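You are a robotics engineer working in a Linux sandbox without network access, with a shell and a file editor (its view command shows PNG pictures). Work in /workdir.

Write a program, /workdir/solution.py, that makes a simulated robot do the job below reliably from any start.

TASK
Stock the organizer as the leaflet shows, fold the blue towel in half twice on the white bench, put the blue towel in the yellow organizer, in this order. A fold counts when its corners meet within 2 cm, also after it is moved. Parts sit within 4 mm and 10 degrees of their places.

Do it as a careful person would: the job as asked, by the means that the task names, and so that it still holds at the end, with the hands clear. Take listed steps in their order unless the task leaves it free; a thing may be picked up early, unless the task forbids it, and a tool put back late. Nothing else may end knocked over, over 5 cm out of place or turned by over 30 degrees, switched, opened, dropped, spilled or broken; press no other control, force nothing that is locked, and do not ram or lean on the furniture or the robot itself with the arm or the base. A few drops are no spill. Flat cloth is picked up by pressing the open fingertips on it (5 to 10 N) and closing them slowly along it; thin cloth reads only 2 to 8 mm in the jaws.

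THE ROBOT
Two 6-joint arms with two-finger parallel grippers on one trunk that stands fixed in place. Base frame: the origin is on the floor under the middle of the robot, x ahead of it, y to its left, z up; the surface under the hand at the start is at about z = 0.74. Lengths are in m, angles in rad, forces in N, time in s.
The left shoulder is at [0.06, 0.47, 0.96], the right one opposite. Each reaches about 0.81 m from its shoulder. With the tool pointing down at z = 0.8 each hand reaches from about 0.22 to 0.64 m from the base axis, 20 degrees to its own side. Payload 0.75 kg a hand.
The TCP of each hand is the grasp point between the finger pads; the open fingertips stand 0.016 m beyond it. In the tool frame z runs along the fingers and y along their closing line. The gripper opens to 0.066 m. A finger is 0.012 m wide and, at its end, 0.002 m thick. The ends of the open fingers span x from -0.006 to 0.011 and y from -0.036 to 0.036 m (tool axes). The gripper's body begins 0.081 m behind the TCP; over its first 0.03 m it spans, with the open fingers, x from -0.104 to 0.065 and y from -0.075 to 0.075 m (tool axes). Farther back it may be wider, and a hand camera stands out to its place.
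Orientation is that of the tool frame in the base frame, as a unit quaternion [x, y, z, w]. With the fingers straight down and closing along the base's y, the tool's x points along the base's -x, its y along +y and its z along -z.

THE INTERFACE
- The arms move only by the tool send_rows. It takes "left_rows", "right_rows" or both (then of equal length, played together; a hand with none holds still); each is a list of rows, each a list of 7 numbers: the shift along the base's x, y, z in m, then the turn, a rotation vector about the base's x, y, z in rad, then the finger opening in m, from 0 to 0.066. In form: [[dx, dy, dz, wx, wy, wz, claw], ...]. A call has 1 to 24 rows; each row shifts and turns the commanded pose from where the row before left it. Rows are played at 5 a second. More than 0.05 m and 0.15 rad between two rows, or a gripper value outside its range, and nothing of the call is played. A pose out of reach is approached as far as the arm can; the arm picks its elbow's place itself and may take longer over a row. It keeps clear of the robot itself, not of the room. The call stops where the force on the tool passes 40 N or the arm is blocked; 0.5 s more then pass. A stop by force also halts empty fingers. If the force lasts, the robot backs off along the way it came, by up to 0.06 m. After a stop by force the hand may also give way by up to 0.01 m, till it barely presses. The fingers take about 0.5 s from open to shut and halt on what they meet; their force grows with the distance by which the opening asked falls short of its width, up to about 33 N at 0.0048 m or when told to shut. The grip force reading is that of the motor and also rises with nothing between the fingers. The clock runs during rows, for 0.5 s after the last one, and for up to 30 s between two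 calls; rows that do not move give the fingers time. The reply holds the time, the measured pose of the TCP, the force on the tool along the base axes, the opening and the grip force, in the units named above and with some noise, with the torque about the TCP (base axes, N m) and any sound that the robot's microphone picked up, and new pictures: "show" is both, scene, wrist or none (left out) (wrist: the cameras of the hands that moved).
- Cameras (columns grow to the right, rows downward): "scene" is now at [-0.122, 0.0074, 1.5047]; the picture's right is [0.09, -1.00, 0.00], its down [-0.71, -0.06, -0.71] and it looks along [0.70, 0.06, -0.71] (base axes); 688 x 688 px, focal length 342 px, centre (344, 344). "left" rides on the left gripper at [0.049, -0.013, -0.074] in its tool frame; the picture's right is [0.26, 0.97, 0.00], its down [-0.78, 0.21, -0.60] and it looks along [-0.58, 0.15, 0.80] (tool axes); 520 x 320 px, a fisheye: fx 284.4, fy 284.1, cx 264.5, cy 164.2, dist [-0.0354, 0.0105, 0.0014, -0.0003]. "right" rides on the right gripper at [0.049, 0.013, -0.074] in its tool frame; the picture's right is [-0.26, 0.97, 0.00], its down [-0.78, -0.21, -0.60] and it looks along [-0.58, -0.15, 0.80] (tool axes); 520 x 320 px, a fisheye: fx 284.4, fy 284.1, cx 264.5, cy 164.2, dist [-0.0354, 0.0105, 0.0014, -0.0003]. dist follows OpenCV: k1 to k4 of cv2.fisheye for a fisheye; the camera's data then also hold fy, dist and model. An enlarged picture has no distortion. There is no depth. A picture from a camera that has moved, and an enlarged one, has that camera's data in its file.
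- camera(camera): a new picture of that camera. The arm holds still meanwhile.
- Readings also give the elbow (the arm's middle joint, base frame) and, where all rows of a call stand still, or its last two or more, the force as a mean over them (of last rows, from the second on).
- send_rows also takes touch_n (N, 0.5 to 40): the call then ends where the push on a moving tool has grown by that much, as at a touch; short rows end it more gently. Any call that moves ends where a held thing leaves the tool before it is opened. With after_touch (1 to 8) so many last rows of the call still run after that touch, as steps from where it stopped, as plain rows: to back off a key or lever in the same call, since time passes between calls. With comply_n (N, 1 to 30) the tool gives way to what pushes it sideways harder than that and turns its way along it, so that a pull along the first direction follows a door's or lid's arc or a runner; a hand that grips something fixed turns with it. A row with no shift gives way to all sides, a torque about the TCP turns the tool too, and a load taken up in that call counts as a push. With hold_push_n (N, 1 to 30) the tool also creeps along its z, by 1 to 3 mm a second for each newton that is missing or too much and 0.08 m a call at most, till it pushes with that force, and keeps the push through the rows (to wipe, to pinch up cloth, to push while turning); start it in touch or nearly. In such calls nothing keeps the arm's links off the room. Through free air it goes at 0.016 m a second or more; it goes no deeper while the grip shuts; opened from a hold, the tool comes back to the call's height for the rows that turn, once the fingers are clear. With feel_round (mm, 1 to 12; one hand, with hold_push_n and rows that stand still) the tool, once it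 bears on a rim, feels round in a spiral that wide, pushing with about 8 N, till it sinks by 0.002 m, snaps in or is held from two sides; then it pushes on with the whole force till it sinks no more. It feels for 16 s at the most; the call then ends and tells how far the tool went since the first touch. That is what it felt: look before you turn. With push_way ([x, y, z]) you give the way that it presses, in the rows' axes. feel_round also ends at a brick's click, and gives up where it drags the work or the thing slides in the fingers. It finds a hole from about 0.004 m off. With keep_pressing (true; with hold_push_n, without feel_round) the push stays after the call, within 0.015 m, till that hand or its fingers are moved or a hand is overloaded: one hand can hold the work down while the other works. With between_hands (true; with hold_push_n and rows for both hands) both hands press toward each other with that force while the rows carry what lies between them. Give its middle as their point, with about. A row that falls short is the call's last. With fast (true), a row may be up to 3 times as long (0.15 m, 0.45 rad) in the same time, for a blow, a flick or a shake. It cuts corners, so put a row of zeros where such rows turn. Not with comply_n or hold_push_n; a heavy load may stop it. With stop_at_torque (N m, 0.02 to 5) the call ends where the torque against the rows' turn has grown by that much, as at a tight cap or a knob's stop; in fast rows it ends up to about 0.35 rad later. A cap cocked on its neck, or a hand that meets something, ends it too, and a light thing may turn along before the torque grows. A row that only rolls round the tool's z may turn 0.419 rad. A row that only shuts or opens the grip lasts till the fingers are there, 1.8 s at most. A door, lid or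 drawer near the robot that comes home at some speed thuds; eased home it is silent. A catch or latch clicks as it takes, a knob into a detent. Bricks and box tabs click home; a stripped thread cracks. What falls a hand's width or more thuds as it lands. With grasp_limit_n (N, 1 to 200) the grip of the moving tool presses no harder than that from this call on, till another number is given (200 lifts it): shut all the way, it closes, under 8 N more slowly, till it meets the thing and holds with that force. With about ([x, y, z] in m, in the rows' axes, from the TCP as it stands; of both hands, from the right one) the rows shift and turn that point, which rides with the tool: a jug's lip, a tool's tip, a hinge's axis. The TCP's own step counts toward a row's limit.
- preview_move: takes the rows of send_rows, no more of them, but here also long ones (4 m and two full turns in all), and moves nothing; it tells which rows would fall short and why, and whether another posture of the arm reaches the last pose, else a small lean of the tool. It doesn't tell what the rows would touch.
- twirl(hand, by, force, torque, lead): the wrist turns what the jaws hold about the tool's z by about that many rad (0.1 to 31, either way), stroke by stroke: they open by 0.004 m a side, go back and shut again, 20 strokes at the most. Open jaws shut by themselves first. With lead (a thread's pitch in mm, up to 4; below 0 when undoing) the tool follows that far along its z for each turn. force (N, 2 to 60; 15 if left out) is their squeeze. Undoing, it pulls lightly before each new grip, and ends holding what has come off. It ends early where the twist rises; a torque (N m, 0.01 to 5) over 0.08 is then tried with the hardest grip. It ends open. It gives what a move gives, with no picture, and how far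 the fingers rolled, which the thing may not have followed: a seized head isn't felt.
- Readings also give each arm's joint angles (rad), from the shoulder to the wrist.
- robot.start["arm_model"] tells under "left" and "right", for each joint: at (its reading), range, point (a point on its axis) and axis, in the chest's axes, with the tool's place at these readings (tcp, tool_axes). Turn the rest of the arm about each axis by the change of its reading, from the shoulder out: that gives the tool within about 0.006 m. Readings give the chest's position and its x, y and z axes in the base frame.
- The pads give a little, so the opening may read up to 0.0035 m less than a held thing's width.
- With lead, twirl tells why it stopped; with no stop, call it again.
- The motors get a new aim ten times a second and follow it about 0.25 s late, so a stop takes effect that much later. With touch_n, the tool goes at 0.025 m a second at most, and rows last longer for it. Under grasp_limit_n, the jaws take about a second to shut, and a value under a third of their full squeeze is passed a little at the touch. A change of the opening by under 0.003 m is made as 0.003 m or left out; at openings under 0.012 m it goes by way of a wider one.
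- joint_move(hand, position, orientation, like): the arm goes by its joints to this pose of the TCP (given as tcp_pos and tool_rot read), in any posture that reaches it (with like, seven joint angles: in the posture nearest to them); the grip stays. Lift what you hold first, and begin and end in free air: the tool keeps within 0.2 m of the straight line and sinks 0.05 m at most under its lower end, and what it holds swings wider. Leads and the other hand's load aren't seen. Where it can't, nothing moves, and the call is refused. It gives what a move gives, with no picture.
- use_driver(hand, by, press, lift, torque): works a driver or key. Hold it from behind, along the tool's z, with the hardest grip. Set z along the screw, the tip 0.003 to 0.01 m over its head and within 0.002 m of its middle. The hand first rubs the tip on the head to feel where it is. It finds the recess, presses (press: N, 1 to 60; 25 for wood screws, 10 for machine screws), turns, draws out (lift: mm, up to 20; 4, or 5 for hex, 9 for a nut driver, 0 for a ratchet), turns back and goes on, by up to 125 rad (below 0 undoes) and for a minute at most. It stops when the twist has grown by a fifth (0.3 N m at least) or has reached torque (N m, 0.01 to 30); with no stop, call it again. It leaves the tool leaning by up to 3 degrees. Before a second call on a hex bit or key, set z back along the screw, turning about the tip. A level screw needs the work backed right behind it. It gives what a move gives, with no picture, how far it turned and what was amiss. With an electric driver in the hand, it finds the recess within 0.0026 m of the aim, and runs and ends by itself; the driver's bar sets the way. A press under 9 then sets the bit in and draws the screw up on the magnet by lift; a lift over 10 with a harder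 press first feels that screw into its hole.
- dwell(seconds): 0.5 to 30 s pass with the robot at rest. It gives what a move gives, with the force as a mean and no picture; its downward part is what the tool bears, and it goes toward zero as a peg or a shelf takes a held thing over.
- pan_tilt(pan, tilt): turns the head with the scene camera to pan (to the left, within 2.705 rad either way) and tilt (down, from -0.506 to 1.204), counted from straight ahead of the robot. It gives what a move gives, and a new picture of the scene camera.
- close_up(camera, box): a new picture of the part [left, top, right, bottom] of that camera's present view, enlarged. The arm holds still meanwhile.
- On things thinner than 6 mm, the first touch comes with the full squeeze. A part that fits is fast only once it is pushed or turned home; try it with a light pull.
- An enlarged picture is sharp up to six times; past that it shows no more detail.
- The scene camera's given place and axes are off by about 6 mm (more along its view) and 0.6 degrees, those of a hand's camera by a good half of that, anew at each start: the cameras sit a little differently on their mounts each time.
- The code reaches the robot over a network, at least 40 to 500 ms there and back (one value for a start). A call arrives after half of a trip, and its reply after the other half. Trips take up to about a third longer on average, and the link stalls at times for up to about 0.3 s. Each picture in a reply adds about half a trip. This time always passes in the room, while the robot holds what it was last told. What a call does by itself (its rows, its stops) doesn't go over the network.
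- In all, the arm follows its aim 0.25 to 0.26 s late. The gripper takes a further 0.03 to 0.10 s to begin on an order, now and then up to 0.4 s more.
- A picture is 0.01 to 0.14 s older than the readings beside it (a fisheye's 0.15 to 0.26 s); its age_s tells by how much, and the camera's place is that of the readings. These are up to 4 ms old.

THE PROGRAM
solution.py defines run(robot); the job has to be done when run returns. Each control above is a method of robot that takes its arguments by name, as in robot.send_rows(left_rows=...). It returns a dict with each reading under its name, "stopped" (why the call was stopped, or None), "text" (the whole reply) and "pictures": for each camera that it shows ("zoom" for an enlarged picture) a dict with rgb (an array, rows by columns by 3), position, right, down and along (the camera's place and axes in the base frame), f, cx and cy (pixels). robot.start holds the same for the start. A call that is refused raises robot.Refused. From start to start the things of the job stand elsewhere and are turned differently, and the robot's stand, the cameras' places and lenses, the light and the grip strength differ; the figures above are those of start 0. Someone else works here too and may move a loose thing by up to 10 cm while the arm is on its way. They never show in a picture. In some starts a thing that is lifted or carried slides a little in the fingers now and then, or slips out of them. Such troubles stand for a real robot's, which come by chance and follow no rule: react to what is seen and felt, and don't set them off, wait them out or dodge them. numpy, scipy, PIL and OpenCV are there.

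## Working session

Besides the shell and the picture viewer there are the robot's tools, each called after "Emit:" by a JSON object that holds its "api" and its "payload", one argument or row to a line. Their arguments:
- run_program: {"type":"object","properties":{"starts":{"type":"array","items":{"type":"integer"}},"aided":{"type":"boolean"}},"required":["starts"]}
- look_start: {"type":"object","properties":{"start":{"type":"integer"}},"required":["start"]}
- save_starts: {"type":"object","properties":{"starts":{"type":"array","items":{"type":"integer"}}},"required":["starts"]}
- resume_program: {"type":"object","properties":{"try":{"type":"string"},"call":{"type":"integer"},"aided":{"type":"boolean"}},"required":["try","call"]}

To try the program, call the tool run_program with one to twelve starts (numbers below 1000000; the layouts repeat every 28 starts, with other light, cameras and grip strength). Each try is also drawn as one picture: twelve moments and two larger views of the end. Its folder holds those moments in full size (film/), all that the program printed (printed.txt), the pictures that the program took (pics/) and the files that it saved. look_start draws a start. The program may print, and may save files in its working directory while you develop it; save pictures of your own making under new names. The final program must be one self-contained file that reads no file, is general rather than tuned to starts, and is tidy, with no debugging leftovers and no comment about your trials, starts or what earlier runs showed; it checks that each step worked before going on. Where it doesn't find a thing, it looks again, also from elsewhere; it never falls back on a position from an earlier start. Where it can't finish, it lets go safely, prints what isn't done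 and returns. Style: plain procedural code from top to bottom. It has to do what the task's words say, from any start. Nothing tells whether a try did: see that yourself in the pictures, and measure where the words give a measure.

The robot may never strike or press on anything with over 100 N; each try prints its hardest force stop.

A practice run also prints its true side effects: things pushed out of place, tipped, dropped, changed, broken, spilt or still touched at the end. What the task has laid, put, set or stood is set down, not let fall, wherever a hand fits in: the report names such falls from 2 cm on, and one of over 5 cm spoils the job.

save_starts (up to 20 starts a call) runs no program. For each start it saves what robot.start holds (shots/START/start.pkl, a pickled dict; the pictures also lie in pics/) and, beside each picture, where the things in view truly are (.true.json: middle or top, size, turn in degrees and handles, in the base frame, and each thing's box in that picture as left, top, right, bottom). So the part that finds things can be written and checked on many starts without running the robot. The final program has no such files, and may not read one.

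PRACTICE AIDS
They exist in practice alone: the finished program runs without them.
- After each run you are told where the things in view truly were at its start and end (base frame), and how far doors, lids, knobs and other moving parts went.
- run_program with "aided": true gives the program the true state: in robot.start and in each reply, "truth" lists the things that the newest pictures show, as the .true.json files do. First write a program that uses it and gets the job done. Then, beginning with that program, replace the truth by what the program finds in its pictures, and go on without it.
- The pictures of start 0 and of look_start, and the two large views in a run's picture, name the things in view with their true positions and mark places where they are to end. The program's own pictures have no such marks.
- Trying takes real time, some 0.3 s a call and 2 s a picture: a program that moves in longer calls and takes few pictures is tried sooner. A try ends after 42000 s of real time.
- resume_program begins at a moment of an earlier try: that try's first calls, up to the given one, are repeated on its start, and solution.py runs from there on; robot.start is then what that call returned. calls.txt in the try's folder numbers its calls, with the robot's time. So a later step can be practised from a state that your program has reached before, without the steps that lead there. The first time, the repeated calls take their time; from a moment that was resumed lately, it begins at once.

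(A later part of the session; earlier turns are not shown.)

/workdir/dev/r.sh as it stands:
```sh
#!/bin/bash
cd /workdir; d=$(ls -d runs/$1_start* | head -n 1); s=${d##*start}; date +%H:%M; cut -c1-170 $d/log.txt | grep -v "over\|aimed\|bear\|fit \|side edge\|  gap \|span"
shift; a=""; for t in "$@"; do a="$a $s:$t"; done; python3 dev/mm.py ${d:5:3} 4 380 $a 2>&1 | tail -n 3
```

```bash
cd /workdir; dev/r.sh 113 hang_s gap_s landed_s F2c; cat dev/p6_fold.py
```

```text
00:37
267 VARIANT pitch=(0.45,0)
269    hang [395, 182, 771, 359, 183, 779, 384, 178, 767, 393, 181, 765] [] 1-0[-36,1,8] 0-2[11,4,4] 1-2[-25,5,12] 0-3[2,1,6] 1-3[-34,2,14] 2-3[-9,-3,2]
279   pitches [-414, -257, -873] [-26, 585, -811] [417, 154, 748] [417, 29, 749]
279    landed [296, 183, 741, 291, 178, 745, 288, 178, 743, 290, 182, 742] [] 1-0[-5,-5,4] 2-0[-8,-5,2] 3-0[-6,-1,1] 1-2[3,0,2] 1-3[1,-4,3] 2-3[-2,-4,1]
287 TOP 0 F2 0.27 [295, 182, 741, 289, 176, 745, 287, 176, 743, 289, 180, 741]
287 F2 MAX 10 1-0[-6,-6,4] 2-0[-8,-6,2] 3-0[-6,-2,0] 1-2[2,0,2] 1-3[0,-4,4] 2-3[-2,-4,2] (array([0.3639, 0.0948]), 0.17211882770061493, 0.15787088871002197, np.float64(1.


# ---------------------------------------------------------------- folding the towel

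def near_pair(corners):
    """The near corners of four."""
    edge = bearing(corners[3] - corners[0])
    return {hand: {'point': corners[k], 'inward': heading(edge - np.pi / 2 - SIDE[hand] * np.pi / 4)} for hand, k in (('left', 3), ('right', 0))}


def lies_as(outline, shares, leeway=1):
    """The corners of the towel and its sides' full lengths, if it lies flat with these shares of them ahead and across. Else None."""
    corners, missing, crooked = fit_sides(outline)
    log('   fit', shares, corners is not None and (mm(side_lengths(corners)), mm(missing), mm(crooked), mm(corners[0])))
    if crooked < 0.008 * leeway and missing.max() < 0.016 * leeway:
        for sides in (SIDES[::-1], SIDES):
            if np.abs(side_lengths(corners) - np.tile((sides * shares)[::-1], 2) - 0.002).max() < 0.013 * leeway:
                return corners, sides
    return None


def side_grip(hand, point, along, opening, lean=0):
    """A hand's pinch on this point near the towel's side. Or None."""
    for yaw in bearing(-SIDE[hand] * along) + SIDE[hand] * np.array([0, 0.15, 0.3]):
        pose = level_tips(hand, at(point, CLOTH + 0.001), yaw, lean, 0.95)
        if pose is not None:
            return {'pose': pose, 'yaw': yaw, 'lean': np.arcsin(pose[1][:2, 2] @ heading(yaw)), 'opening': opening, 'drift': (0, 0)}
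    return None


def flat_half(outline):
    """If the towel is spread and its near or far half lies flat: the middles of its sides, its length and its breadth. Else None."""
    corners = sorted(outline_corners(outline), key=lambda corner: corner['point'][0])
    for pair in ({'right': right, 'left': left} for right in corners for left in corners if left is not right):
        length, breadth = SIDES[::-1] if edge_length(pair) < 0.309 else SIDES
        inward = frame_of(pair)[1] * np.sign(frame_of(pair)[1] @ (centre_of(outline) - pair['right']['point']))
        within = length / 2 + 0.02 - (outline - pair['right']['point']) @ inward
        if (abs(turn_for(pair)) > 0.5 or abs(edge_length(pair) - breadth + 0.002) > 0.012 or within.min() > 0.065 - length / 2
                or area_of(outline) < (0.87 if inward[0] > 0 else 0.96) * SIDES.prod()):
            continue
        half = outline[within > 0]
        found, missing, crooked = fit_sides(np.vstack([half, half + 2 * within[within > 0, None] * inward]))
        ends = [0, 3] if inward[0] > 0 else [1, 2]
        log('   half', ends, mm(edge_length(pair)), crooked < 1 and (mm(missing[ends]), mm(crooked)), mm(np.ptp(within)))
        if crooked < 0.0075 and missing[ends].max() < 0.02:
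            for hand, point in zip(('right', 'left'), found[ends]):
                side = outline[np.argmin(norm(outline - point - length / 2 * inward))]
                pair[hand] = {'point': point + (length / 2 + 0.002) * unit(side - point)}
            return pair, length, breadth
    return None


def middle_grips(pair, layers):
    """Both hands' pinches on the line between two points of the towel's sides. Or None."""
    along, ahead = frame_of(pair)
    for leans in ([(0, 0)], [(0.25, 0.6), (0.25, 0.72), (0.35, 0.72)])[layers - 1]:
        grips = {hand: side_grip(hand, pair[hand]['point'] - SIDE[hand] * inset(hand, layers) * along - nearer(hand, layers) * ahead, along, 0.05, lean)
                 for hand, lean in zip(('left', 'right'), leans)}
        if all(grips.values()) and hands_gap(grips['left']['pose'], grips['right']['pose']) > 0.02:
            return grips
    return None


def inset(hand, layers):
    """How far from its side the towel is pinched."""
    return PAR['in%d' % layers][hand == 'right']


def nearer(hand, layers):
    return PAR['near%d' % layers][hand == 'right']


def fold_across(robot, pair, length, layers):
    """Lifts the towel by the line between the middles of its sides and lays both halves down with their ends toward the robot.
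    Tells whether it did."""
    along = frame_of(pair)[0]
    for hand, camera in hover(robot, middle_grips(pair, layers)).items():
        beyond = edge_in(camera, pair[hand]['point'], bearing(SIDE[hand] * along), CLOTH + 0.002 * (hand == 'right' and layers == 2))
        pair[hand]['point'] += (beyond or 0) * SIDE[hand] * along
        dump(camera, 'side_' + hand[0]); log('   side edge', hand, beyond and mm(beyond), mm(pair[hand]['point']))
    grips = middle_grips(pair, layers)
    if not grips:
        return False
    if layers == 2: log('  first', gathers(True))  #dev
    if layers == 1:
        gather(robot, grips, PAR['push1'])
    if (layers == 2 and not gather_twofold(robot, grips)) or not all(map(holds_cloth, ARM)):
        let_go(robot, [hand for hand in ARM if 'tip' in ARM[hand]], 0.05)
        return False
    if layers == 2: log('  gathered', gathers())  #dev
    log('   middle', layers, *[mm(tips(hand) - at(pair[hand]['point'], BENCH)) for hand in ARM], [round(float(ARM[hand]['lean']), 2) for hand in ARM], mm(span()), mm(edge_length(pair)), [ARM[hand]['width'] for hand in ARM])
    peek(robot, 'pinched', list(ARM) if layers > 1 else (), at_=at((pair['left']['point'] + pair['right']['point']) / 2, CLOTH), half=0.2)
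    lay_by_crease(robot, pair, edge_length(pair) - sum(inset(hand, layers) for hand in ARM) + PAR['taut'][layers - 1], length / 2 - 0.005)
    return True


def lay_by_crease(robot, pair, width, hang):
    """Lifts the towel, which the hands hold so wide apart on the crease between two points, and lays it down with its ends toward the robot."""
    along, y = frame_of(pair)[0], fold_corner()[1] + edge_length(pair) / 2
    ends, end = {hand: tips(hand)[:2] + SIDE[hand] * along * (width - span()) / 2 for hand in ARM}, near_edge(y) + 0.03 + hang
    held = lead_cloth(robot, {hand: [[*ends[hand], BENCH + z, bearing(-SIDE[hand] * along)] for z in (0.04, hang + 0.015)] for hand in ARM}, 0.025)
    log('    span', mm(span()), mm(width), ARM['left']['width'])
    peek(robot, 'hang', at_=at((ends['left'] + ends['right']) / 2, 0.83), half=0.2)
    if not held or not lay_over_edge(robot, hang, width, y, end):
        return drop_out(robot)
    peek(robot, 'landed', at_=np.array([end - 0.08, y, 0.75]), half=0.2)
    open_along(robot, np.array([1, 0]))
    leave_cloth(robot, list(ARM))
    TOWEL.update(middle=np.array([end - hang / 2, y]), loose=np.pi)


def open_along(robot, way):
    """Opens both hands while they go on a little way, which leaves the cloth lying."""
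    send(robot, {hand: [(share * at(0.012 * way, 0.004), DOWN) for share in (0, 0.2, 0.6, 1, 1)] for hand in ARM},
         {hand: [0.012, 0.035, 0.05, 0.06] for hand in ARM})


def curling(hand, point, inward, side, bite, roll, lean=0):
    """The grip on an edge: the finger on one side rests on the towel, the other comes up to it along the bench. Or None."""
    yaw, opening = wrap(bearing(inward) - side * np.pi / 2), bite + 0.014
    pose = level_tips(hand, at(point + (bite - opening / 2) * inward, CLOTH + 0.001), yaw, lean, 0.95)
    return pose and {'pose': rolled(pose, yaw, side * roll), 'yaw': yaw, 'lean': np.arcsin(pose[1][:2, 2] @ heading(yaw)), 'opening': opening,
                     'drift': opening / 2 * inward}


def crease_grips(pair):
    """Both hands' grips on the very edge of the crease that runs between two points and faces ahead. Or None."""
    along, ahead = frame_of(pair)
    for leans in ((0.25, 0.6), (0.25, 0.72), (0.35, 0.72)):
        grips = {hand: curling(hand, pair[hand]['point'] - SIDE[hand] * PAR['in3'] * along, -ahead, -SIDE[hand], 0.02, 0.2, lean)
                 for hand, lean in zip(('left', 'right'), leans)}
        if all(grips.values()) and hands_gap(grips['left']['pose'], grips['right']['pose']) > 0.02:
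            return grips
    return None


def lay_again(robot, corners):
    """Takes the folded towel by its last crease and lays it down anew, which draws the slack out of its layers. Tells whether it did."""
    pair = {'right': {'point': corners[1]}, 'left': {'point': corners[2]}}
    (along, ahead), grips = frame_of(pair), crease_grips(pair)
    for hand, camera in hover(robot, grips).items() if grips else ():
        beyond = edge_in(camera, pair[hand]['point'] - SIDE[hand] * 0.03 * along, bearing(ahead), CLOTH + 0.005)
        pair[hand]['point'] = pair[hand]['point'] + (beyond or 0) * ahead
        dump(camera, 'crease_' + hand[0]); log('   crease', hand, beyond and mm(beyond))
    grips = grips and crease_grips(pair)
    if not grips or not close_on_cloth(robot, grips, 8, 0.006):
        return False
    peek(robot, 'nipped', list(ARM))
    lay_by_crease(robot, pair, span() + 0.002, side_lengths(corners)[1] - 0.01)
    return True


def side_middles(corners):
    return {'right': {'point': corners[:2].mean(0)}, 'left': {'point': corners[2:].mean(0)}}


def fold_again(robot, corners, length, breadth):
    """Turns the folded towel so that its open side faces left, and folds it across. Tells whether it did."""
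    axis = bearing(corners[3] + corners[2] - corners[0] - corners[1])
    for _ in range(4):
        if abs(axis) > 0.3 or middle_grips(side_middles(corners), 2) is None:
            if not wheel(robot, corners.mean(0), axis, 0.1, fold_corner() + [length / 2 - 0.03, breadth / 2 - 0.005], -axis - 0.03):
                return False
            TOWEL['loose'] = np.pi / 2
        elif fold_across(robot, side_middles(corners), length, 2):
            return True
        found = lies_as(look_at_towel(robot), [1, 0.5], 1.5)
        snap('turned'); log('  TURNED', true_gaps(), found is not None)
        if found is None:
            break
        corners = found[0]
        axis = bearing(corners[1] + corners[2] - corners[0] - corners[3])
    return False


def open_towel(robot, outline, state):
    """Does one thing toward laying the towel flat: spreads it from two corners, pulls it in, drags it by a corner or shakes it out."""
    (score, pair), folded = best_pair(outline), TOWEL['loose'] is not None
    enough = 0.28 * 0.7 ** len(state['drags']) * np.interp(area_of(outline) / SIDES.prod(), [0.55, 0.8], [1, 0.3])
    state['tries'] += 1
    if score < 0.28 and np.sum(outline[:, 0] < TOP['edges'][0] + 0.012) > 12 and state['pulls'] < 2:
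        snap('pull %.2f' % score)
        state['pulls'] += 1
        if pull_in(robot, outline):
            return
    drag = plan_drag(outline, state['drags']) if score < enough and not folded else None
    if state['tries'] > 7 + 3 * (score > 0.4) or (drag is None and score < 0.06):
        snap('shake %.2f' % score)
        shake_out(robot, outline)
        state.update(drags=[], tries=0, pulls=0)
    elif drag is not None:
        snap('drag %.2f' % score, [(drag['corner']['point'], drag['end'])])
        if not drag_towel(robot, drag):
            return
        state['drags'] = [(rot_z(drag['turn'])[:2, :2] @ way, 0.6 * weight) for way, weight in state['drags'] + [(-unit(drag['body']), 1.6)]]
    else:
        snap('pair %.2f' % score, [(pair['right']['point'], pair['left']['point'])])
        if not spread_towel(robot, pair, take_top_corner if folded else take_corner):
            return
        state.update(drags=[], pulls=0)
    TOWEL['missed'].clear()


def fold_towel(robot):
    """Opens the heap and folds the towel twice. Tells whether the folds came out right."""
    state, failed = {'drags': [], 'tries': 0, 'pulls': 0}, 0
    for _ in range(60):
        outline = look_at_towel(robot)
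        log('LOOK', 'area %.2f' % (area_of(outline) / SIDES.prod()))
        flat = flat_half(outline)
        if flat is None or middle_grips(flat[0], 1) is None or failed > 1:
            failed = 0
            open_towel(robot, outline, state)
            continue
        snap('fold')
        if not fold_across(robot, *flat[:2], 1):
            failed += 1
            continue
        state.update(tries=0)
        half = lies_as(look_at_towel(robot), [0.5, 1], 1.5)
        snap('F1'); log('FOLD1', true_gaps(), half is not None); corner_dumps(robot, 'F1c')
        if half is not None and pair_gap() > 0.028: continue  #dev
        if half is not None and fold_again(robot, half[0], flat[2], flat[1] / 2):
            quarter = lies_as(look_at_towel(robot), [0.5, 0.5], 1.3)
            snap('F2'); log('FOLD2', spread4(), true_gaps(), quarter is not None); corner_dumps(robot, 'F2c')
            if np.ptp(tc(), axis=0).max() < 0.06: inspect(robot, tc().mean(0)[:2], -np.pi / 4, 'F2', ['left'], True)  #dev
            if quarter is not None:
                return True
    return False


# ---------------------------------------------------------------- putting the towel away

TRAY, HALF_TRAY = np.array([0.055, 0]), np.array([0.106, 0.123])


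def tray_entry():
    """The heading over the tray's nearest free wall, and how far that wall is from the tray's middle."""
    walls = ((-np.pi / 2, HALF_TRAY[1]), (np.pi, HALF_TRAY[0]), (np.pi / 2, HALF_TRAY[1]))
    return min(((wrap(ORGANIZER['pose'][2] + way), half) for way, half in walls), key=lambda wall: abs(wall[0] + np.pi / 2))


def turn_to(robot, outline, front, goal, place):
    """Shoves the folded towel to a place, with the side that faces the heading front toward the heading goal.
    Returns its outline and that side's heading."""
    for _ in range(3):
        middle, _, _, angle = box_of(outline)
        front += wrap(4 * (angle - front)) / 4
        turn = wrap(goal - front)
        if abs(turn) < 0.22 and norm(place - middle) < 0.035:
            break
        if not any(shove(robot, middle, middle + share * (place - middle), turn) for share in (1, 0.7, 0.4, 0)):
            shove(robot, middle, place, 0)
            turn = 0
        outline, front = look_at_towel(robot), front + turn
        log('  TURNED', true_gaps(), box_of(outline))
    return outline, front + wrap(4 * (box_of(outline)[3] - front)) / 4


def crease_grip(point, front, bite=0.02):
    return curling('right', point, -heading(front), 1, bite, 0.2)


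def take_crease(robot, outline, front):
    """Takes the folded towel by the very edge of the crease that faces this heading. Tells whether it holds it."""
    middle, way = box_of(outline)[0], heading(front)
    point = middle + ((outline - middle) @ way)[np.abs(cross(way, outline - middle)) < 0.01].max() * way
    for bite in (0.02, 0.027):
        grip = crease_grip(point, front, bite)
        beyond = grip and edge_in(hover(robot, {'right': grip})['right'], point, front, CLOTH + 0.005)
        log('   crease', beyond)
        point = point + (beyond or 0) * way
        grip = crease_grip(point, front, bite)
        if beyond is not None and grip and close_on_cloth(robot, {'right': grip}, 8, 0.006):
            return True
    return False


def draw_into_tray(robot, depth):
    """Draws the held towel, which is so deep, over the wall into the tray and lets go."""
    (entry, half), tray = tray_entry(), on_organizer(TRAY + [0.012, 0], 0)[:2]
    peek(robot, 'T1', ['right'])
    end = min(depth / 2 - 0.01, half - 0.045)
    stations = ((-half - 0.027, 0.8), (-0.05, 0.8), (end, 0.78), (end, FLOOR + 0.014))
    lead_cloth(robot, {'right': [[*tips('right')[:2], 0.785, ARM['right']['yaw']]]
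                       + [[*(tray + along * heading(entry)), z, entry + np.pi / 2] for along, z in stations]}, 0.02)
    peek(robot, 'T3', ['right'])
    let_go(robot, ['right'], 0.036)
    TOWEL.update(middle=tray, loose=entry + 3 * np.pi / 4)


def beyond_tray(outline):
    """How far the outline reaches over the tray's walls."""
    return (np.abs(in_organizer(outline) - TRAY) - HALF_TRAY).max()


def put_towel_in(robot):
    """Puts the folded towel, whose last crease faces ahead, in the tray. Tells whether it lies within the walls."""
    front, outline = 0, look_at_towel(robot)
    for _ in range(6):
        (entry, half), tray, middle = tray_entry(), on_organizer(TRAY, 0)[:2], box_of(outline)[0]
        if beyond_tray(outline) < 0.006:
            return True
        if beyond_tray(middle[None]) < -0.03:
            shove(robot, middle, tray, 0, FLOOR + 0.002)
        else:
            if organizer_gap(outline).min() > -0.02:
                place = tray - (half + 0.125) * heading(entry)
                while crease_grip(place + 0.11 * heading(entry) + [0.02, 0.02], entry) is None and place[0] > 0.4:
                    place = place - [0.01, 0]
                outline, front = turn_to(robot, outline, front, entry, place)
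                snap('staged')
                TOWEL['loose'] = front + 3 * np.pi / 4
            front += wrap(4 * (box_of(outline)[3] - front)) / 4
            if take_crease(robot, outline, front):
                draw_into_tray(robot, np.ptp(outline @ heading(front)))
        outline = look_at_towel(robot)
        snap('T', mid=(0.52, -0.15)); log('PUT', true_gaps(), box_of(outline), mm(beyond_tray(outline)))
    return beyond_tray(outline) < 0.006
```

View /workdir/view/a.png

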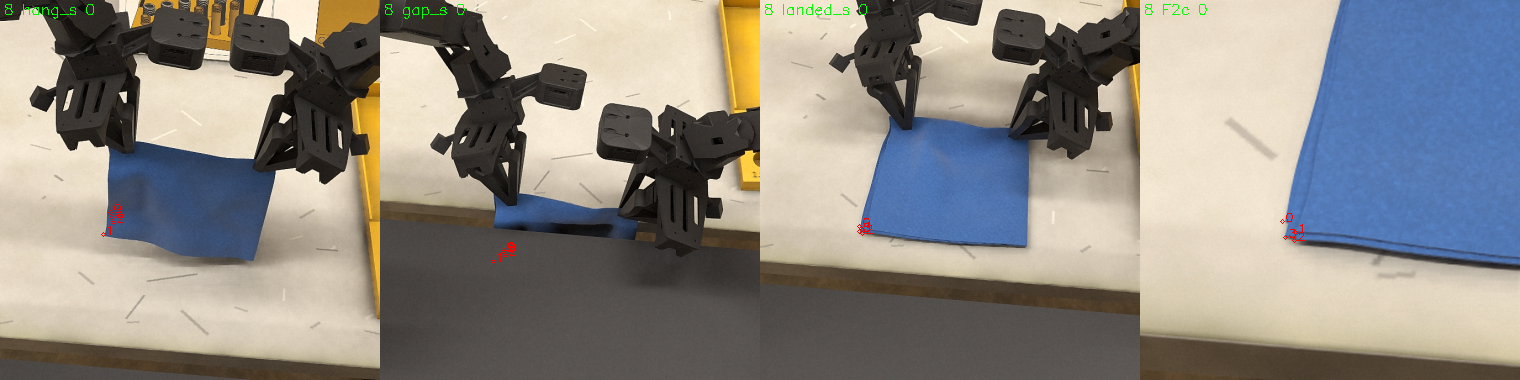

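```bash
cd /workdir; cat dev/x_resume.py dev/x_towel.py; cat dev/mm.py; ls runs/108_start2 | head -80; grep -h FOLD2 runs/108_*/log.txt | cut -c1-150
```

```text
def resumed(robot, dumpfile):
    note(robot.start); note(robot.dwell(seconds=0.5))
    A,S,V=pickle.load(open('/workdir/cache/cal%d.pkl'%start_no(),'rb')); SCENE.update(S)
    for h in ARM: ARM[h]['error']=A[h]['error']; ARM[h]['fingers']=A[h]['fingers']; ARM[h]['grip']=min(ARM[h]['width'],OPEN)
    SCENE['picture']=note(robot.camera(camera='scene'))['pictures']['scene']
    D=pickle.load(open('/workdir/runs/'+dumpfile,'rb')); TOP.update(D['top']); ORGANIZER.update(D['org']); LEAFLET.update(D['leaf'])
    WHITE.update(scene=white_of(SCENE['bench']), left=white_of(V['left']), right=white_of(V['right']))
    OFFS.append((D['tc'][0]-np.array(D['truth']['own_corners'])[0])[:2]); TOWEL['middle']=D['tc'].mean(0)[:2]
    for n in NIPPLES: n.update(state='seated', middle=seat_of(n), axis=UP)
    TOP['towel'] = False; TOP['heights'] = widened(height_map(), 0.012)
def peek(robot, tag, hands=(), half=0.2, at_=None):
    p = np.mean([tcp(h)[0] for h in hands], 0) - [0, 0, 0.03] if at_ is None else at_
    dump(scene_zoom(robot, p, half), tag + '_s')
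    for h in hands: dump(hand_view(robot, h), tag + '_' + h[0])
    log('  ', tag, mm(tc()) if 'blue towel' in TRUTH else '', [ARM[h]['width'] for h in hands], true_gaps())
def tell(robot, corner, tag, hands):
    def rel(p): return str(mm((p[:2] - corner[:2]) @ rot_z(corner[2])[:2, :2]) + mm(p[2] - BENCH)).replace(' ', '')
    dump(scene_zoom(robot, on_organizer((-0.06, -0.07), CLOTH + 0.02, corner), 0.17), tag + '_s')
    for h in hands: dump(hand_view(robot, h), tag + '_' + h[0])
    log('      ' + tag, *[rel(tips(h)) for h in ARM if 'tip' in ARM[h]], '|', *[rel(p) for p in (tc() if 'blue towel' in TRUTH else [])])
def spread4():
    if 'blue towel' not in TRUTH: return ''
    T = tc(); return 'MAX %d' % (1e3 * norm(T[:, None] - T).max())
def from_above(robot, outline, tag, hand='left'):
    middle = at(box_of(outline)[0], CLOTH); yaw = bearing(middle - SHOULDER[hand]); axes = tool(yaw, -0.3)
    mount = ARM[hand]['camera']; position = middle + [0, 0, 0.27] - 0.08 * at(heading(yaw), 0) - axes @ mount['pos']
    while not reaches(hand, position, axes) and position[0] > 0.2:
        position = position - 0.01 * at(heading(yaw), 0); axes = rot(-0.035 * at(heading(yaw + np.pi / 2), 0)) @ axes
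    move(robot, hand, position, axes, 0.048, grip=OPEN); dump(hand_view(robot, hand), tag + '_above')
def look_away(robot): robot.pan_tilt(pan=0.0, tilt=-0.5)
def corner_dumps(robot, tag):
    if 'blue towel' not in TRUTH: return
    T = tc(); done = []
    for p in T[np.argsort(T[:, 2])]:
        if any(norm(p - q) < 0.1 for q in done): continue
        done.append(p); dump(scene_zoom(robot, at(p[:2] + 0.02 * unit(TOWEL['middle'] - p[:2]), CLOTH), 0.065), tag)
def pair_gap():
    T = tc(); D = norm(T[:, None] - T) + np.eye(4); return D.min(1).max()
def inspect(robot, point, inward, tag, hands, side=False):
    for hand in hands:
        mount = ARM[hand]['camera']; P = at(point + 0.012 * heading(inward), CLOTH + 0.004); out = bearing(P - SHOULDER[hand]); opts = []
        for yaw in out + np.arange(-2.2, 2.21, 0.2):
            for lean in np.arange(-0.3, 0.71, 0.1):
                axes = tool(yaw, lean); pos = P - axes @ (mount['pos'] + 0.155 * rays(mount, np.array([264., 85])))
                if reaches(hand, pos, axes, 0.57) and pos[2] > BENCH + 0.06: opts.append((0.3 * abs(wrap(yaw - inward)) + abs(lean + 0.1), pos, axes))
        if not opts: continue
        _, pos, axes = min(opts, key=lambda o: o[0])
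        move_through(robot, hand, [(at(pos, 0.9), axes), (pos, axes)], 0.048, grip=OPEN); dump(hand_view(robot, hand), tag + '_top')
        for k, (yaw, lean) in enumerate(((inward + 0.5, 0.85), (inward, 0.5)) if side else ()):
            axes = tool(yaw, lean); pos = at(point - 0.03 * heading(yaw), BENCH + 0.04)
            if reaches(hand, pos, axes): move(robot, hand, pos, axes, 0.048); dump(hand_view(robot, hand), tag + '_low%d' % k)
            else: log('   no low view', k)
        return

def mm(v, d=0): return ((np.asarray(v) * 1e3).round(d) if d else (np.asarray(v) * 1e3).round().astype(int)).ravel().tolist()
OFFS = []
def tc(): return corners() + (at(np.median(OFFS, 0), 0) if OFFS else 0)
def learn_offset(outline):
    C = outline_corners(outline)
    for p in corners():
        c = min(C, key=lambda c: norm(c['point'] - p[:2]))
        if p[2] < 0.7425 and abs(c['angle'] - 1.57) < 0.3 and norm(c['point'] - p[:2]) < 0.018: OFFS.append(c['point'] - 0.001 * c['inward'] - p[:2])
def nearest_true(p):
    if 'blue towel' not in TRUTH: return ''
    k = np.argmin(norm(tc() - p)); return 'c%d%s' % (k, str(mm(tc()[k] - p)).replace(' ', ''))
def true_gaps():
    if 'blue towel' not in TRUTH: return ''
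    T = tc(); return ' '.join('%d-%d%s' % (j, i, str(mm(T[j] - T[i])).replace(' ', '')) for i in range(4) for j in range(4) if (T[i][2], i) < (T[j][2], j) and norm(T[i] - T[j]) < 0.07)
def snap(tag,arrows=(),mid=(0.52,0.2),half=0.33):
    cam=TOWEL['camera']; g=level_grid(mid,half,0.001,0.743); im=sample(cam,g)[::-1,::-1,::-1].copy()
    px=lambda q:(int((mid[1]+half-q[1])*1e3),int((mid[0]+half-q[0])*1e3)); T=TRUTH.get('blue towel')
    for k,p in enumerate(tc() if T else []):
        u=px(on_level(cam['pos'],unit(p-cam['pos']),0.743))
        cv2.circle(im,u,3,(0,0,255),1); cv2.putText(im,'%d:%d'%(k,round((p[2]-0.74)*1e3)),(u[0]+5,u[1]),0,0.7,(0,0,255),2)
    for a,b in arrows: cv2.arrowedLine(im,px(a),px(b),(0,160,0),2,tipLength=0.08)
    cv2.putText(im,'s%d.%d %s'%(start_no(),SHOT[0],tag),(5,36),0,1.2,(0,100,0),3)
    cv2.imwrite('top%02d.png'%SHOT[0],im); dump(cam,tag,'top%02d.pkl'%SHOT[0]); SHOT[0]+=1
    log('TOP',SHOT[0]-1,tag,T and T['lies_open'],T and mm(tc()))
def dump(cam,tag,fn=None,**more):
    if fn is None: fn='w%03d_%s.pkl'%(KEPT[0],tag); KEPT[0]+=1
    T=TRUTH.get('blue towel')
    pickle.dump(dict(more,arm={h:{k:v for k,v in ARM[h].items() if k in ('tip','yaw','lean','pitch','inner','grip','slack')} for h in ARM},cam=cam,tag=tag,truth=T,tc=T and tc(),top={k:v for k,v in TOP.items() if k not in ("towel","heights")},org=dict(ORGANIZER),leaf=dict(LEAFLET),pose={h:tcp(h) for h in ARM},tips={h:tips(h) for h in ARM if 'tip' in ARM[h]}),open(fn,'wb'))
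def wide(robot, tag, z=0.9):
    cam = scene_zoom(robot, at(fold_corner() + [0.07, 0.16], z), 0.25); dump(cam, tag); log('  ', tag, mm(tc()) if 'blue towel' in TRUTH else '', [ARM[h]['width'] for h in ARM], true_gaps())
import os
# mm.py RUN cols size pattern... : montage of raw dumps, e.g. 0:hang_s 4:half:1
import sys,glob,pickle,cv2,numpy as np
sys.path.insert(0,'/workdir/dev')
exec(open('/workdir/dev/p1_core.py').read())
run,cols,size=sys.argv[1],int(sys.argv[2]),int(sys.argv[3]); ims=[]
for spec in sys.argv[4:]:
    s,tag,*k=spec.split(':'); F=sorted(glob.glob(f'/workdir/runs/{run}_start{s}/w*_{tag}.pkl')) if not tag.isdigit() else [f'/workdir/runs/{run}_start{s}/top{int(tag):02d}.pkl']
    for i,f in enumerate(F):
        if k and str(i) not in k[0].split(','): continue
        D=pickle.load(open(f,'rb')); c=D['cam']; im=c['rgb'][...,::-1].copy(); sc=size/max(im.shape[:2])
        im=cv2.resize(im,None,fx=sc,fy=sc,interpolation=cv2.INTER_AREA)
        if D.get('tc') is not None:
            for j,p in enumerate(D['tc']):
                u=tuple(int(v) for v in project(c,p)*sc); cv2.circle(im,u,2,(0,0,255),1); cv2.putText(im,str(j),(u[0]+3,u[1]),0,0.4,(0,0,255),1)
        cv2.putText(im,f'{s} {tag} {i}',(3,14),0,0.5,(0,255,0),1); ims.append(im)
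H=max(i.shape[0] for i in ims); ims=[cv2.copyMakeBorder(i,0,H-i.shape[0],0,size-i.shape[1],0) for i in ims]
ims+=[ims[0]*0]*(-len(ims)%cols)
cv2.imwrite('/workdir/view/a.png',np.vstack([np.hstack(ims[i:i+cols]) for i in range(0,len(ims),cols)]))
calls.txt
film
film.png
log.txt
pics
printed.txt
solution.py
top00.pkl
top00.png
top01.pkl
top01.png
top02.pkl
top02.png
top03.pkl
top03.png
top04.pkl
top04.png
top05.pkl
top05.png
top06.pkl
top06.png
top07.pkl
top07.png
top08.pkl
top08.png
top09.pkl
top09.png
top10.pkl
top10.png
top11.pkl
top11.png
top12.pkl
top12.png
top13.pkl
top13.png
top14.pkl
top14.png
top15.pkl
top15.png
w000_gap_s.pkl
w001_laid_s.pkl
w002_side_l.pkl
w003_side_r.pkl
w004_pinched_s.pkl
w005_hang_s.pkl
w006_gap_s.pkl
w007_landed_s.pkl
w008_F1c.pkl
w009_F1c.pkl
w010_side_l.pkl
w011_side_r.pkl
w012_seed_s.pkl
w013_seed_l.pkl
w014_seed_r.pkl
w015_undone_s.pkl
w016_seed_s.pkl
w017_seed_l.pkl
w018_seed_r.pkl
w019_undone_s.pkl
w020_side_l.pkl
w021_side_r.pkl
w022_seed_s.pkl
w023_seed_l.pkl
w024_seed_r.pkl
w025_pinched_s.pkl
w026_pinched_l.pkl
w027_pinched_r.pkl
w028_hang_s.pkl
w029_gap_s.pkl
w030_landed_s.pkl
w031_F2c.pkl
w032_F2_top.pkl
w033_T1_s.pkl
w034_T1_r.pkl
w035_T3_s.pkl
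w036_T3_r.pkl
w037_Tc.pkl
w038_T_top.pkl
243 FOLD2 MAX 13 1-0[0,9,4] 2-0[-4,6,2] 3-0[-9,0,1] 1-2[4,3,2] 1-3[9,9,3] 2-3[5,6,1] True
260 FOLD2 MAX 156 1-0[-27,-14,0] False
513 FOLD2 MAX 21 0-1[0,9,1] 0-2[1,21,2] 1-2[1,12,1] 3-2[12,7,0] 0-3[-11,14,2] 1-3[-11,5,1] False
538 FOLD2 MAX 180 3-0[-6,1,2] False
372 FOLD2 MAX 46 0-1[-43,-18,2] 2-1[-39,-15,0] 3-1[-41,-22,1] 0-2[-4,-3,2] 3-2[-2,-7,1] 0-3[-2,4,1] True
344 FOLD2 MAX 25 1-0[-20,-9,12] 2-0[-14,-9,0] 3-0[-11,-7,0] 1-2[-6,0,12] 3-2[3,2,0] 1-3[-9,-2,12] True
283 FOLD2 MAX 49 0-1[36,34,4] 2-1[18,14,3] 3-1[23,12,1] 0-2[18,20,1] 0-3[13,22,3] 2-3[-5,2,2] False
296 FOLD2 MAX 21 0-1[0,2,5] 2-1[3,-19,3] 3-1[11,-15,0] 0-2[-3,21,2] 0-3[-11,17,5] 2-3[-8,-4,3] False
450 FOLD2 MAX 36 1-0[-3,29,0] 2-0[-25,21,0] 3-0[-12,-6,0] 2-1[-22,-8,0] 3-1[-9,-35,0] 3-2[13,-27,0] False
286 FOLD2 MAX 22 1-0[-19,-11,3] 2-0[-16,-10,2] 3-0[-13,-3,0] 1-2[-3,-1,1] 1-3[-6,-8,3] 2-3[-3,-7,2] True
267 FOLD2 MAX 31 0-1[20,24,1] 2-1[20,24,0] 0-2[0,0,1] 0-3[-2,3,3] 1-3[-22,-21,2] 2-3[-2,3,2] True
```

```bash
cd /workdir; grep -H FOLD2 runs/108_*/log.txt | cut -c1-40; python3 dev/mm.py 108 6 320 0:F2c 1:F2c 2:F2c 3:F2c 4:F2c 6:F2c 8:F2c 9:F2c 13:F2c 21:F2c 23:F2c
```

```text
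runs/108_start0/log.txt:243 FOLD2 MAX 13
runs/108_start1/log.txt:260 FOLD2 MAX 15
runs/108_start1/log.txt:513 FOLD2 MAX 21
runs/108_start13/log.txt:538 FOLD2 MAX 1
runs/108_start2/log.txt:372 FOLD2 MAX 46
runs/108_start21/log.txt:344 FOLD2 MAX 2
runs/108_start23/log.txt:283 FOLD2 MAX 4
runs/108_start3/log.txt:296 FOLD2 MAX 21
runs/108_start4/log.txt:450 FOLD2 MAX 36
runs/108_start8/log.txt:286 FOLD2 MAX 22
runs/108_start9/log.txt:267 FOLD2 MAX 31
```

View /workdir/view/a.png

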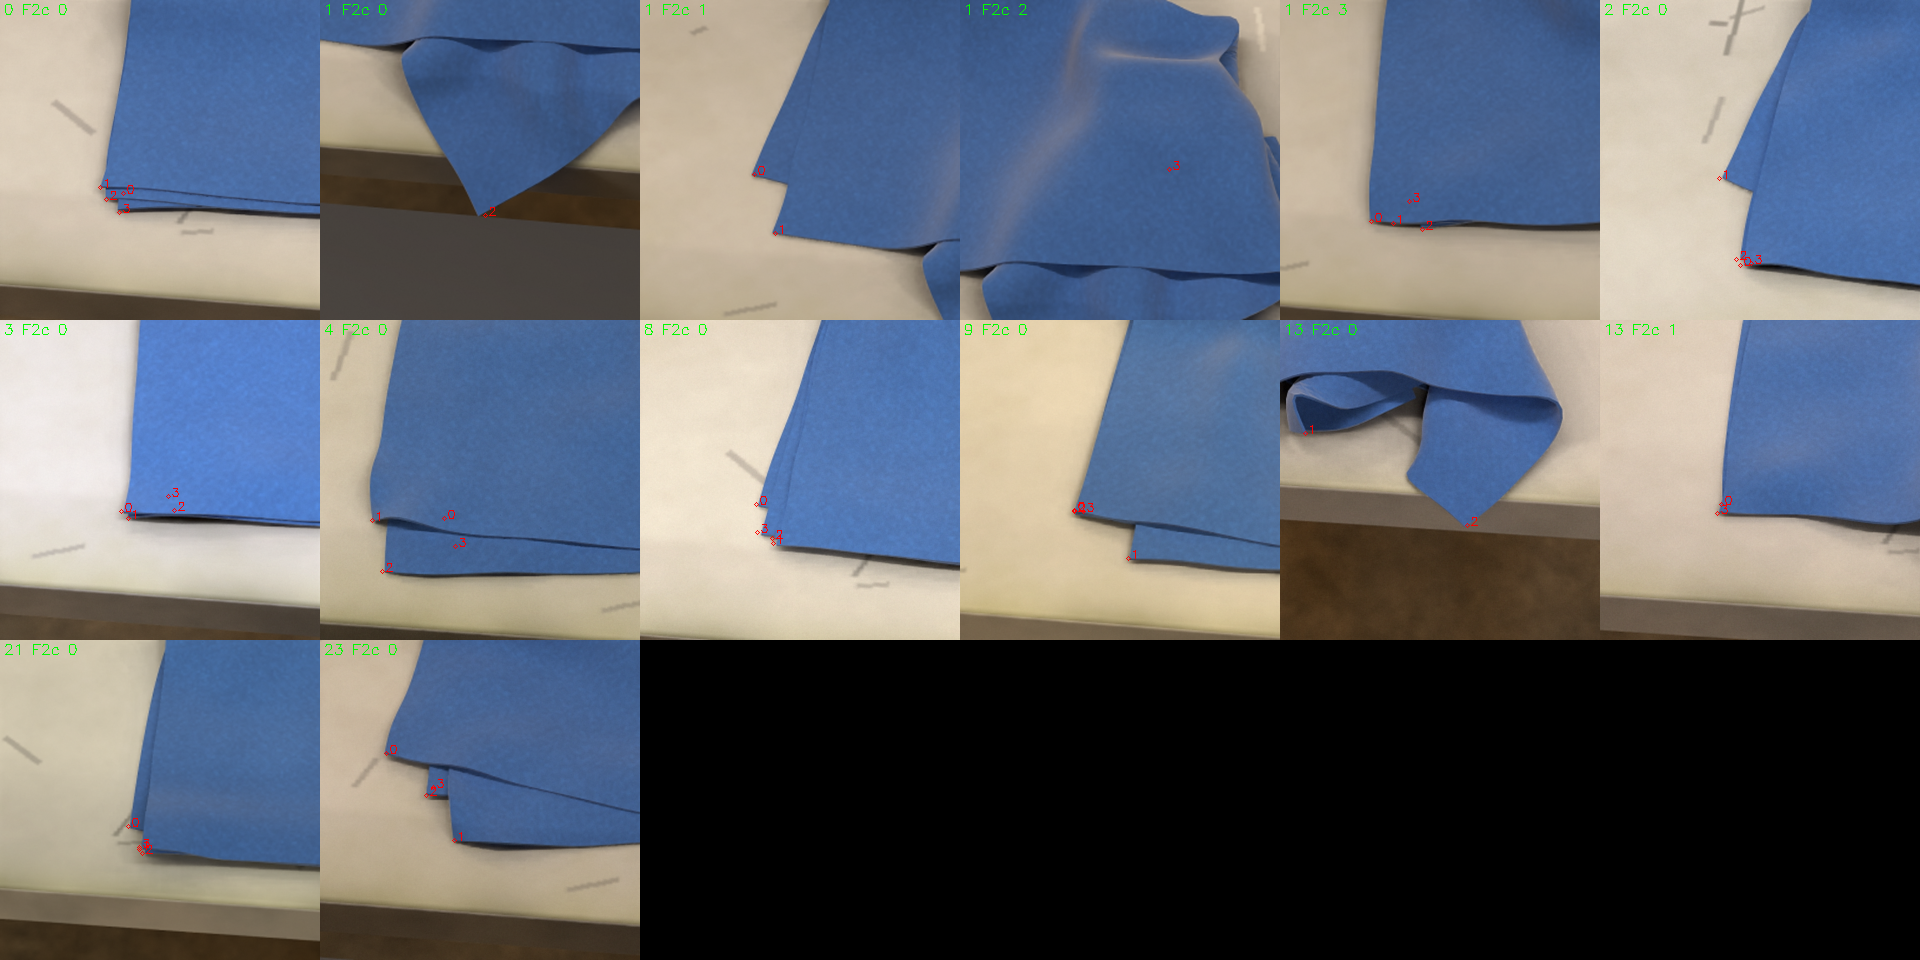

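```bash
cd /workdir; for s in 0 1 2 3 4 8 9 21 23; do echo "== $s"; grep -E "FOLD|TURNED|fit |gathered|middle 2|PUT| IN " runs/108_start$s/log.txt | cut -c1-175; done
```

```text
== 0
164    fit [0.5, 1] ([298, 168, 298, 173], [4, 1, 1, 3], [2], [292, 7])
164 FOLD1 1-2[-5,4,1] 0-3[-3,2,2] True
186    fit [1, 0.5] ([164, 297, 166, 302], [2, 2, 3, 6], [2], [246, -2])
186   TURNED 1-2[4,6,2] 0-3[2,2,2] True
222   gathered low 255 top 252 near[3,4,1] far[0,-1,2]
222    middle 2 [-4, -16, 2] [2, 19, 3] [0.26, 0.6] [128] [164] [0.004, 0.0037]
243    fit [0.5, 0.5] ([164, 159, 165, 155], [2, 6, 2, 5], [2], [298, 14])
243 FOLD2 MAX 13 1-0[0,9,4] 2-0[-4,6,2] 3-0[-9,0,1] 1-2[4,3,2] 1-3[9,9,3] 2-3[5,6,1] True
271   TURNED 1-0[9,0,5] 2-0[6,4,2] 3-0[0,9,2] 1-2[3,-4,3] 3-2[-6,5,0] 1-3[9,-9,3] (array([0.5349, 0.0116]), 0.18273186683654785, 0.15206429362297058, np.float64(0.095775378795
298 PUT 1-0[2,10,4] 2-0[-1,9,2] 3-0[-5,11,1] 1-2[3,1,2] 1-3[7,-1,3] 2-3[4,-2,1] (array([ 0.5471, -0.2431]), 0.17043636739253998, 0.1541411131620407, np.float64(0.4072174375393
298 IN True MAX 12
== 1
180    fit [0.5, 1] ([299, 164, 296, 164], [2, 1, 4, 4], [4], [284, 12])
180 FOLD1 1-2[-3,8,1] 0-3[2,7,2] True
202    fit [1, 0.5] ([161, 298, 161, 301], [7, 1, 5, 1], [1], [235, 4])
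202   TURNED 1-2[7,2,1] 0-3[6,-3,2] True
239   gathered low 281 top 251 near[17,9,1] far[-13,7,1]
239    middle 2 [-7, -15, 3] [4, 20, 2] [0.26, 0.6] [125] [161] [0.0023, 0.0061]
260    fit [0.5, 0.5] ([166, 180, 212, 210], [36, 21, 37, 18], [35], [221, 5])
260 FOLD2 MAX 156 1-0[-27,-14,0] False
437    fit [0.5, 1] ([332, 152, 337, 143], [3, 4, 2, 4], [4], [286, 5])
437 FOLD1 0-1[-3,-1,2] 3-2[-4,-4,1] True
459    fit [1, 0.5] ([143, 336, 144, 332], [5, 1, 3, 1], [2], [242, 7])
459   TURNED 0-1[-2,1,2] 3-2[-4,3,1] True
492   gathered low 297 top 291 near[-1,-1,1] far[-7,2,1]
492    middle 2 [-3, -19, 3] [2, 19, 2] [0.26, 0.72] [104] [142] [0.0038, 0.0042]
513    fit [0.5, 0.5] ([168, 167, 142, 175], [23, 7, 2, 4], [5], [293, -22])
513 FOLD2 MAX 21 0-1[0,9,1] 0-2[1,21,2] 1-2[1,12,1] 3-2[12,7,0] 0-3[-11,14,2] 1-3[-11,5,1] False
== 2
237    fit [0.5, 1] ([299, 170, 300, 175], [2, 3, 0, 12], [4], [269, 11])
237 FOLD1 1-2[-11,-9,7] 0-3[-3,-5,1] True
259    fit [1, 0.5] ([166, 292, 165, 298], [3, 1, 8, 2], [1], [242, -1])
259   TURNED 1-2[-10,7,7] 0-3[-8,4,1] True
312    fit [1, 0.5] ([163, 298, 163, 284], [6, 5, 4, 1], [7], [257, 2])
312   TURNED 1-2[-22,5,8] 0-3[-5,5,1] True
351   gathered low 247 top 225 near[-6,2,1] far[-29,7,6]
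351    middle 2 [-4, -13, 2] [2, 21, 3] [0.26, 0.6] [123] [157] [0.0036, 0.0039]
372    fit [0.5, 0.5] ([178, 155, 168, 161], [14, 6, 0, 20], [10], [282, 26])
372 FOLD2 MAX 46 0-1[-43,-18,2] 2-1[-39,-15,0] 3-1[-41,-22,1] 0-2[-4,-3,2] 3-2[-2,-7,1] 0-3[-2,4,1] True
399   TURNED 3-0[-4,-2,0] 0-1[-23,39,1] 2-1[-20,36,0] 3-1[-27,37,1] 0-2[-3,3,1] 3-2[-7,1,1] (array([0.5335, 0.0281]), 0.1769999861717224, 0.15787863731384277, np.float64(0.0))
425 PUT 3-0[-4,-5,0] 0-1[-15,15,2] 2-1[-11,9,1] 3-1[-19,10,2] 0-2[-4,6,1] 3-2[-8,1,1] (array([ 0.5328, -0.2449]), 0.1714506894350052, 0.1541759967803955, np.float64(0.38427077
425 IN True MAX 21
== 3
207    fit [0.5, 1] ([328, 153, 341, 149], [1, 4, 1, 5], [3], [300, 14])
207 FOLD1 0-1[1,1,6] 3-2[-3,-8,1] True
228    fit [1, 0.5] ([144, 339, 146, 336], [6, 2, 7, 1], [2], [238, 8])
228   TURNED 0-1[1,0,6] 3-2[-7,2,2] True
246    fit [1, 0.5] ([144, 339, 146, 338], [4, 0, 8, 1], [2], [263, -9])
246   TURNED 0-1[1,-2,6] 3-2[-6,1,2] True
276   gathered low 300 top 292 near[1,-1,7] far[-7,2,2]
276    middle 2 [0, -17, 4] [0, 21, 3] [0.26, 0.72] [109] [147] [0.0061, 0.0105]
296    fit [0.5, 0.5] ([169, 186, 144, 171], [22, 2, 1, 2], [2], [291, -17])
296 FOLD2 MAX 21 0-1[0,2,5] 2-1[3,-19,3] 3-1[11,-15,0] 0-2[-3,21,2] 0-3[-11,17,5] 2-3[-8,-4,3] False
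== 4
376    fit [0.5, 1] ([296, 172, 299, 162], [3, 4, 2, 6], [2], [282, 9])
376 FOLD1 1-2[-1,9,2] 0-3[-2,4,4] True
398    fit [1, 0.5] ([165, 297, 164, 301], [5, 2, 3, 4], [3], [241, -5])
398   TURNED 1-2[8,1,2] 0-3[4,1,3] True
428   gathered low 252 top 225 near[27,8,0] far[0,0,2]
428    middle 2 [-2, -19, 4] [3, 22, 3] [0.26, 0.6] [124] [166] [0.003, 0.0021]
450    fit [0.5, 0.5] ([188, 174, 158, 171], [26, 17, 5, 13], [18], [281, -2])
450 FOLD2 MAX 36 1-0[-3,29,0] 2-0[-25,21,0] 3-0[-12,-6,0] 2-1[-22,-8,0] 3-1[-9,-35,0] 3-2[13,-27,0] False
== 8
204    fit [0.5, 1] ([297, 171, 295, 171], [3, 0, 0, 4], [1], [285, 6])
204 FOLD1 1-2[-4,0,1] 0-3[-1,0,3] True
227    fit [1, 0.5] ([164, 297, 163, 299], [6, 2, 3, 4], [2], [236, 0])
227   TURNED 1-2[1,5,2] 0-3[0,0,2] True
265   gathered low 253 top 253 near[0,3,2] far[0,-1,2]
265    middle 2 [-3, -14, 1] [5, 17, 1] [0.26, 0.6] [133] [164] [0.0036, 0.0039]
286    fit [0.5, 0.5] ([178, 156, 163, 156], [2, 4, 1, 8], [1], [288, 16])
286 FOLD2 MAX 22 1-0[-19,-11,3] 2-0[-16,-10,2] 3-0[-13,-3,0] 1-2[-3,-1,1] 1-3[-6,-8,3] 2-3[-3,-7,2] True
311   TURNED 1-0[-18,13,3] 2-0[-16,10,2] 3-0[-9,11,0] 1-2[-2,3,1] 1-3[-9,2,3] 2-3[-7,-1,2] (array([0.5293, 0.0134]), 0.1797098070383072, 0.15407037734985352, np.float64(0.4046
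327   TURNED 1-0[-13,17,3] 2-0[-12,15,2] 3-0[-5,13,0] 1-2[-1,2,1] 1-3[-8,4,3] 2-3[-7,2,2] (array([0.5155, 0.0276]), 0.18182559311389923, 0.14986060559749603, np.float64(0.0939
353 PUT 1-0[-10,8,5] 2-0[-10,7,3] 3-0[-3,5,0] 1-2[0,1,2] 1-3[-7,3,5] 2-3[-7,2,3] (array([ 0.5318, -0.2439]), 0.1761656254529953, 0.15668298304080963, np.float64(0.232873729935
353 IN True MAX 13
== 9
182    fit [0.5, 1] ([331, 152, 337, 149], [2, 1, 1, 3], [2], [383, -32])
182 FOLD1 0-1[0,4,1] 3-2[0,0,2] True
207    fit [1, 0.5] ([142, 337, 143, 331], [8, 1, 4, 0], [2], [323, -9])
207   TURNED 0-1[5,0,2] 3-2[0,-2,2] True
244   gathered low 288 top 284 near[5,1,2] far[0,-2,2]
244    middle 2 [-9, -21, 3] [6, 19, 3] [0.48, 0.6] [100] [142] [0.0042, 0.0068]
267    fit [0.5, 0.5] ([150, 177, 136, 179], [5, 3, 5, 20], [7], [373, -19])
267 FOLD2 MAX 31 0-1[20,24,1] 2-1[20,24,0] 0-2[0,0,1] 0-3[-2,3,3] 1-3[-22,-21,2] 2-3[-2,3,2] True
295   TURNED 1-0[-26,10,1] 2-0[3,-1,0] 1-2[-29,11,1] 0-3[0,4,2] 1-3[-26,14,3] 2-3[3,3,2] (array([0.4882, 0.0127]), 0.17260895669460297, 0.153445765376091, np.float64(1.8791970
322 PUT 1-0[-19,3,2] 2-0[10,-9,0] 1-2[-29,12,2] 0-3[-8,10,2] 1-3[-27,13,4] 2-3[2,1,2] (array([ 0.5083, -0.2051]), 0.17555399239063263, 0.15417729318141937, np.float64(1.766775
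322 IN True MAX 31
== 21
270    fit [0.5, 1] ([292, 172, 300, 175], [6, 3, 0, 3], [2], [373, -25])
270 FOLD1 3-0[7,0,0] 1-2[-5,2,12] True
292    fit [1, 0.5] ([165, 301, 165, 296], [12, 2, 5, 6], [2], [340, -21])
292   TURNED 1-2[-1,4,14] 0-3[0,5,2] True
324   gathered low 250 top 251 near[0,3,10] far[1,2,2]
324    middle 2 [-4, -18, 4] [2, 17, 3] [0.26, 0.6] [130] [166] [0.0034, 0.0038]
344    fit [0.5, 0.5] ([177, 157, 166, 154], [4, 2, 1, 11], [2], [378, -32])
344 FOLD2 MAX 25 1-0[-20,-9,12] 2-0[-14,-9,0] 3-0[-11,-7,0] 1-2[-6,0,12] 3-2[3,2,0] 1-3[-9,-2,12] True
368   TURNED 1-0[-18,13,11] 2-0[-15,8,0] 3-0[-11,6,0] 1-2[-3,5,11] 3-2[4,-2,0] 1-3[-7,7,11] (array([ 0.5315, -0.0134]), 0.18099363148212433, 0.15328320860862732, np.float64(0.
392 PUT 1-0[-10,6,11] 2-0[-10,4,1] 3-0[-4,0,1] 1-2[0,2,10] 3-2[6,-4,0] 1-3[-6,6,10] (array([ 0.6673, -0.2546]), 0.18475815653800964, 0.15752843022346497, np.float64(0.46386274
392 IN True MAX 16
== 23
212    fit [0.5, 1] ([339, 152, 333, 146], [6, 1, 3, 4], [3], [295, 10])
212 FOLD1 0-1[-2,6,12] 3-2[2,-4,2] True
233    fit [1, 0.5] ([141, 333, 144, 340], [6, 1, 7, 6], [2], [237, 12])
233   TURNED 0-1[5,1,14] 3-2[-3,-3,2] True
264   gathered low 281 top 263 near[16,9,12] far[-3,-3,2]
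264    middle 2 [-5, -17, 2] [5, 19, 4] [0.26, 0.72] [110] [146] [0.0034, 0.0047]
283    fit [0.5, 0.5] ([170, 176, 140, 190], [14, 3, 2, 34], [10], [291, 3])
283 FOLD2 MAX 49 0-1[36,34,4] 2-1[18,14,3] 3-1[23,12,1] 0-2[18,20,1] 0-3[13,22,3] 2-3[-5,2,2] False
558    fit [0.5, 1] ([331, 150, 340, 149], [6, 2, 1, 1], [1], [281, 14])
558 FOLD1 1-0[-1,-12,10] 2-3[-4,0,3] True
```

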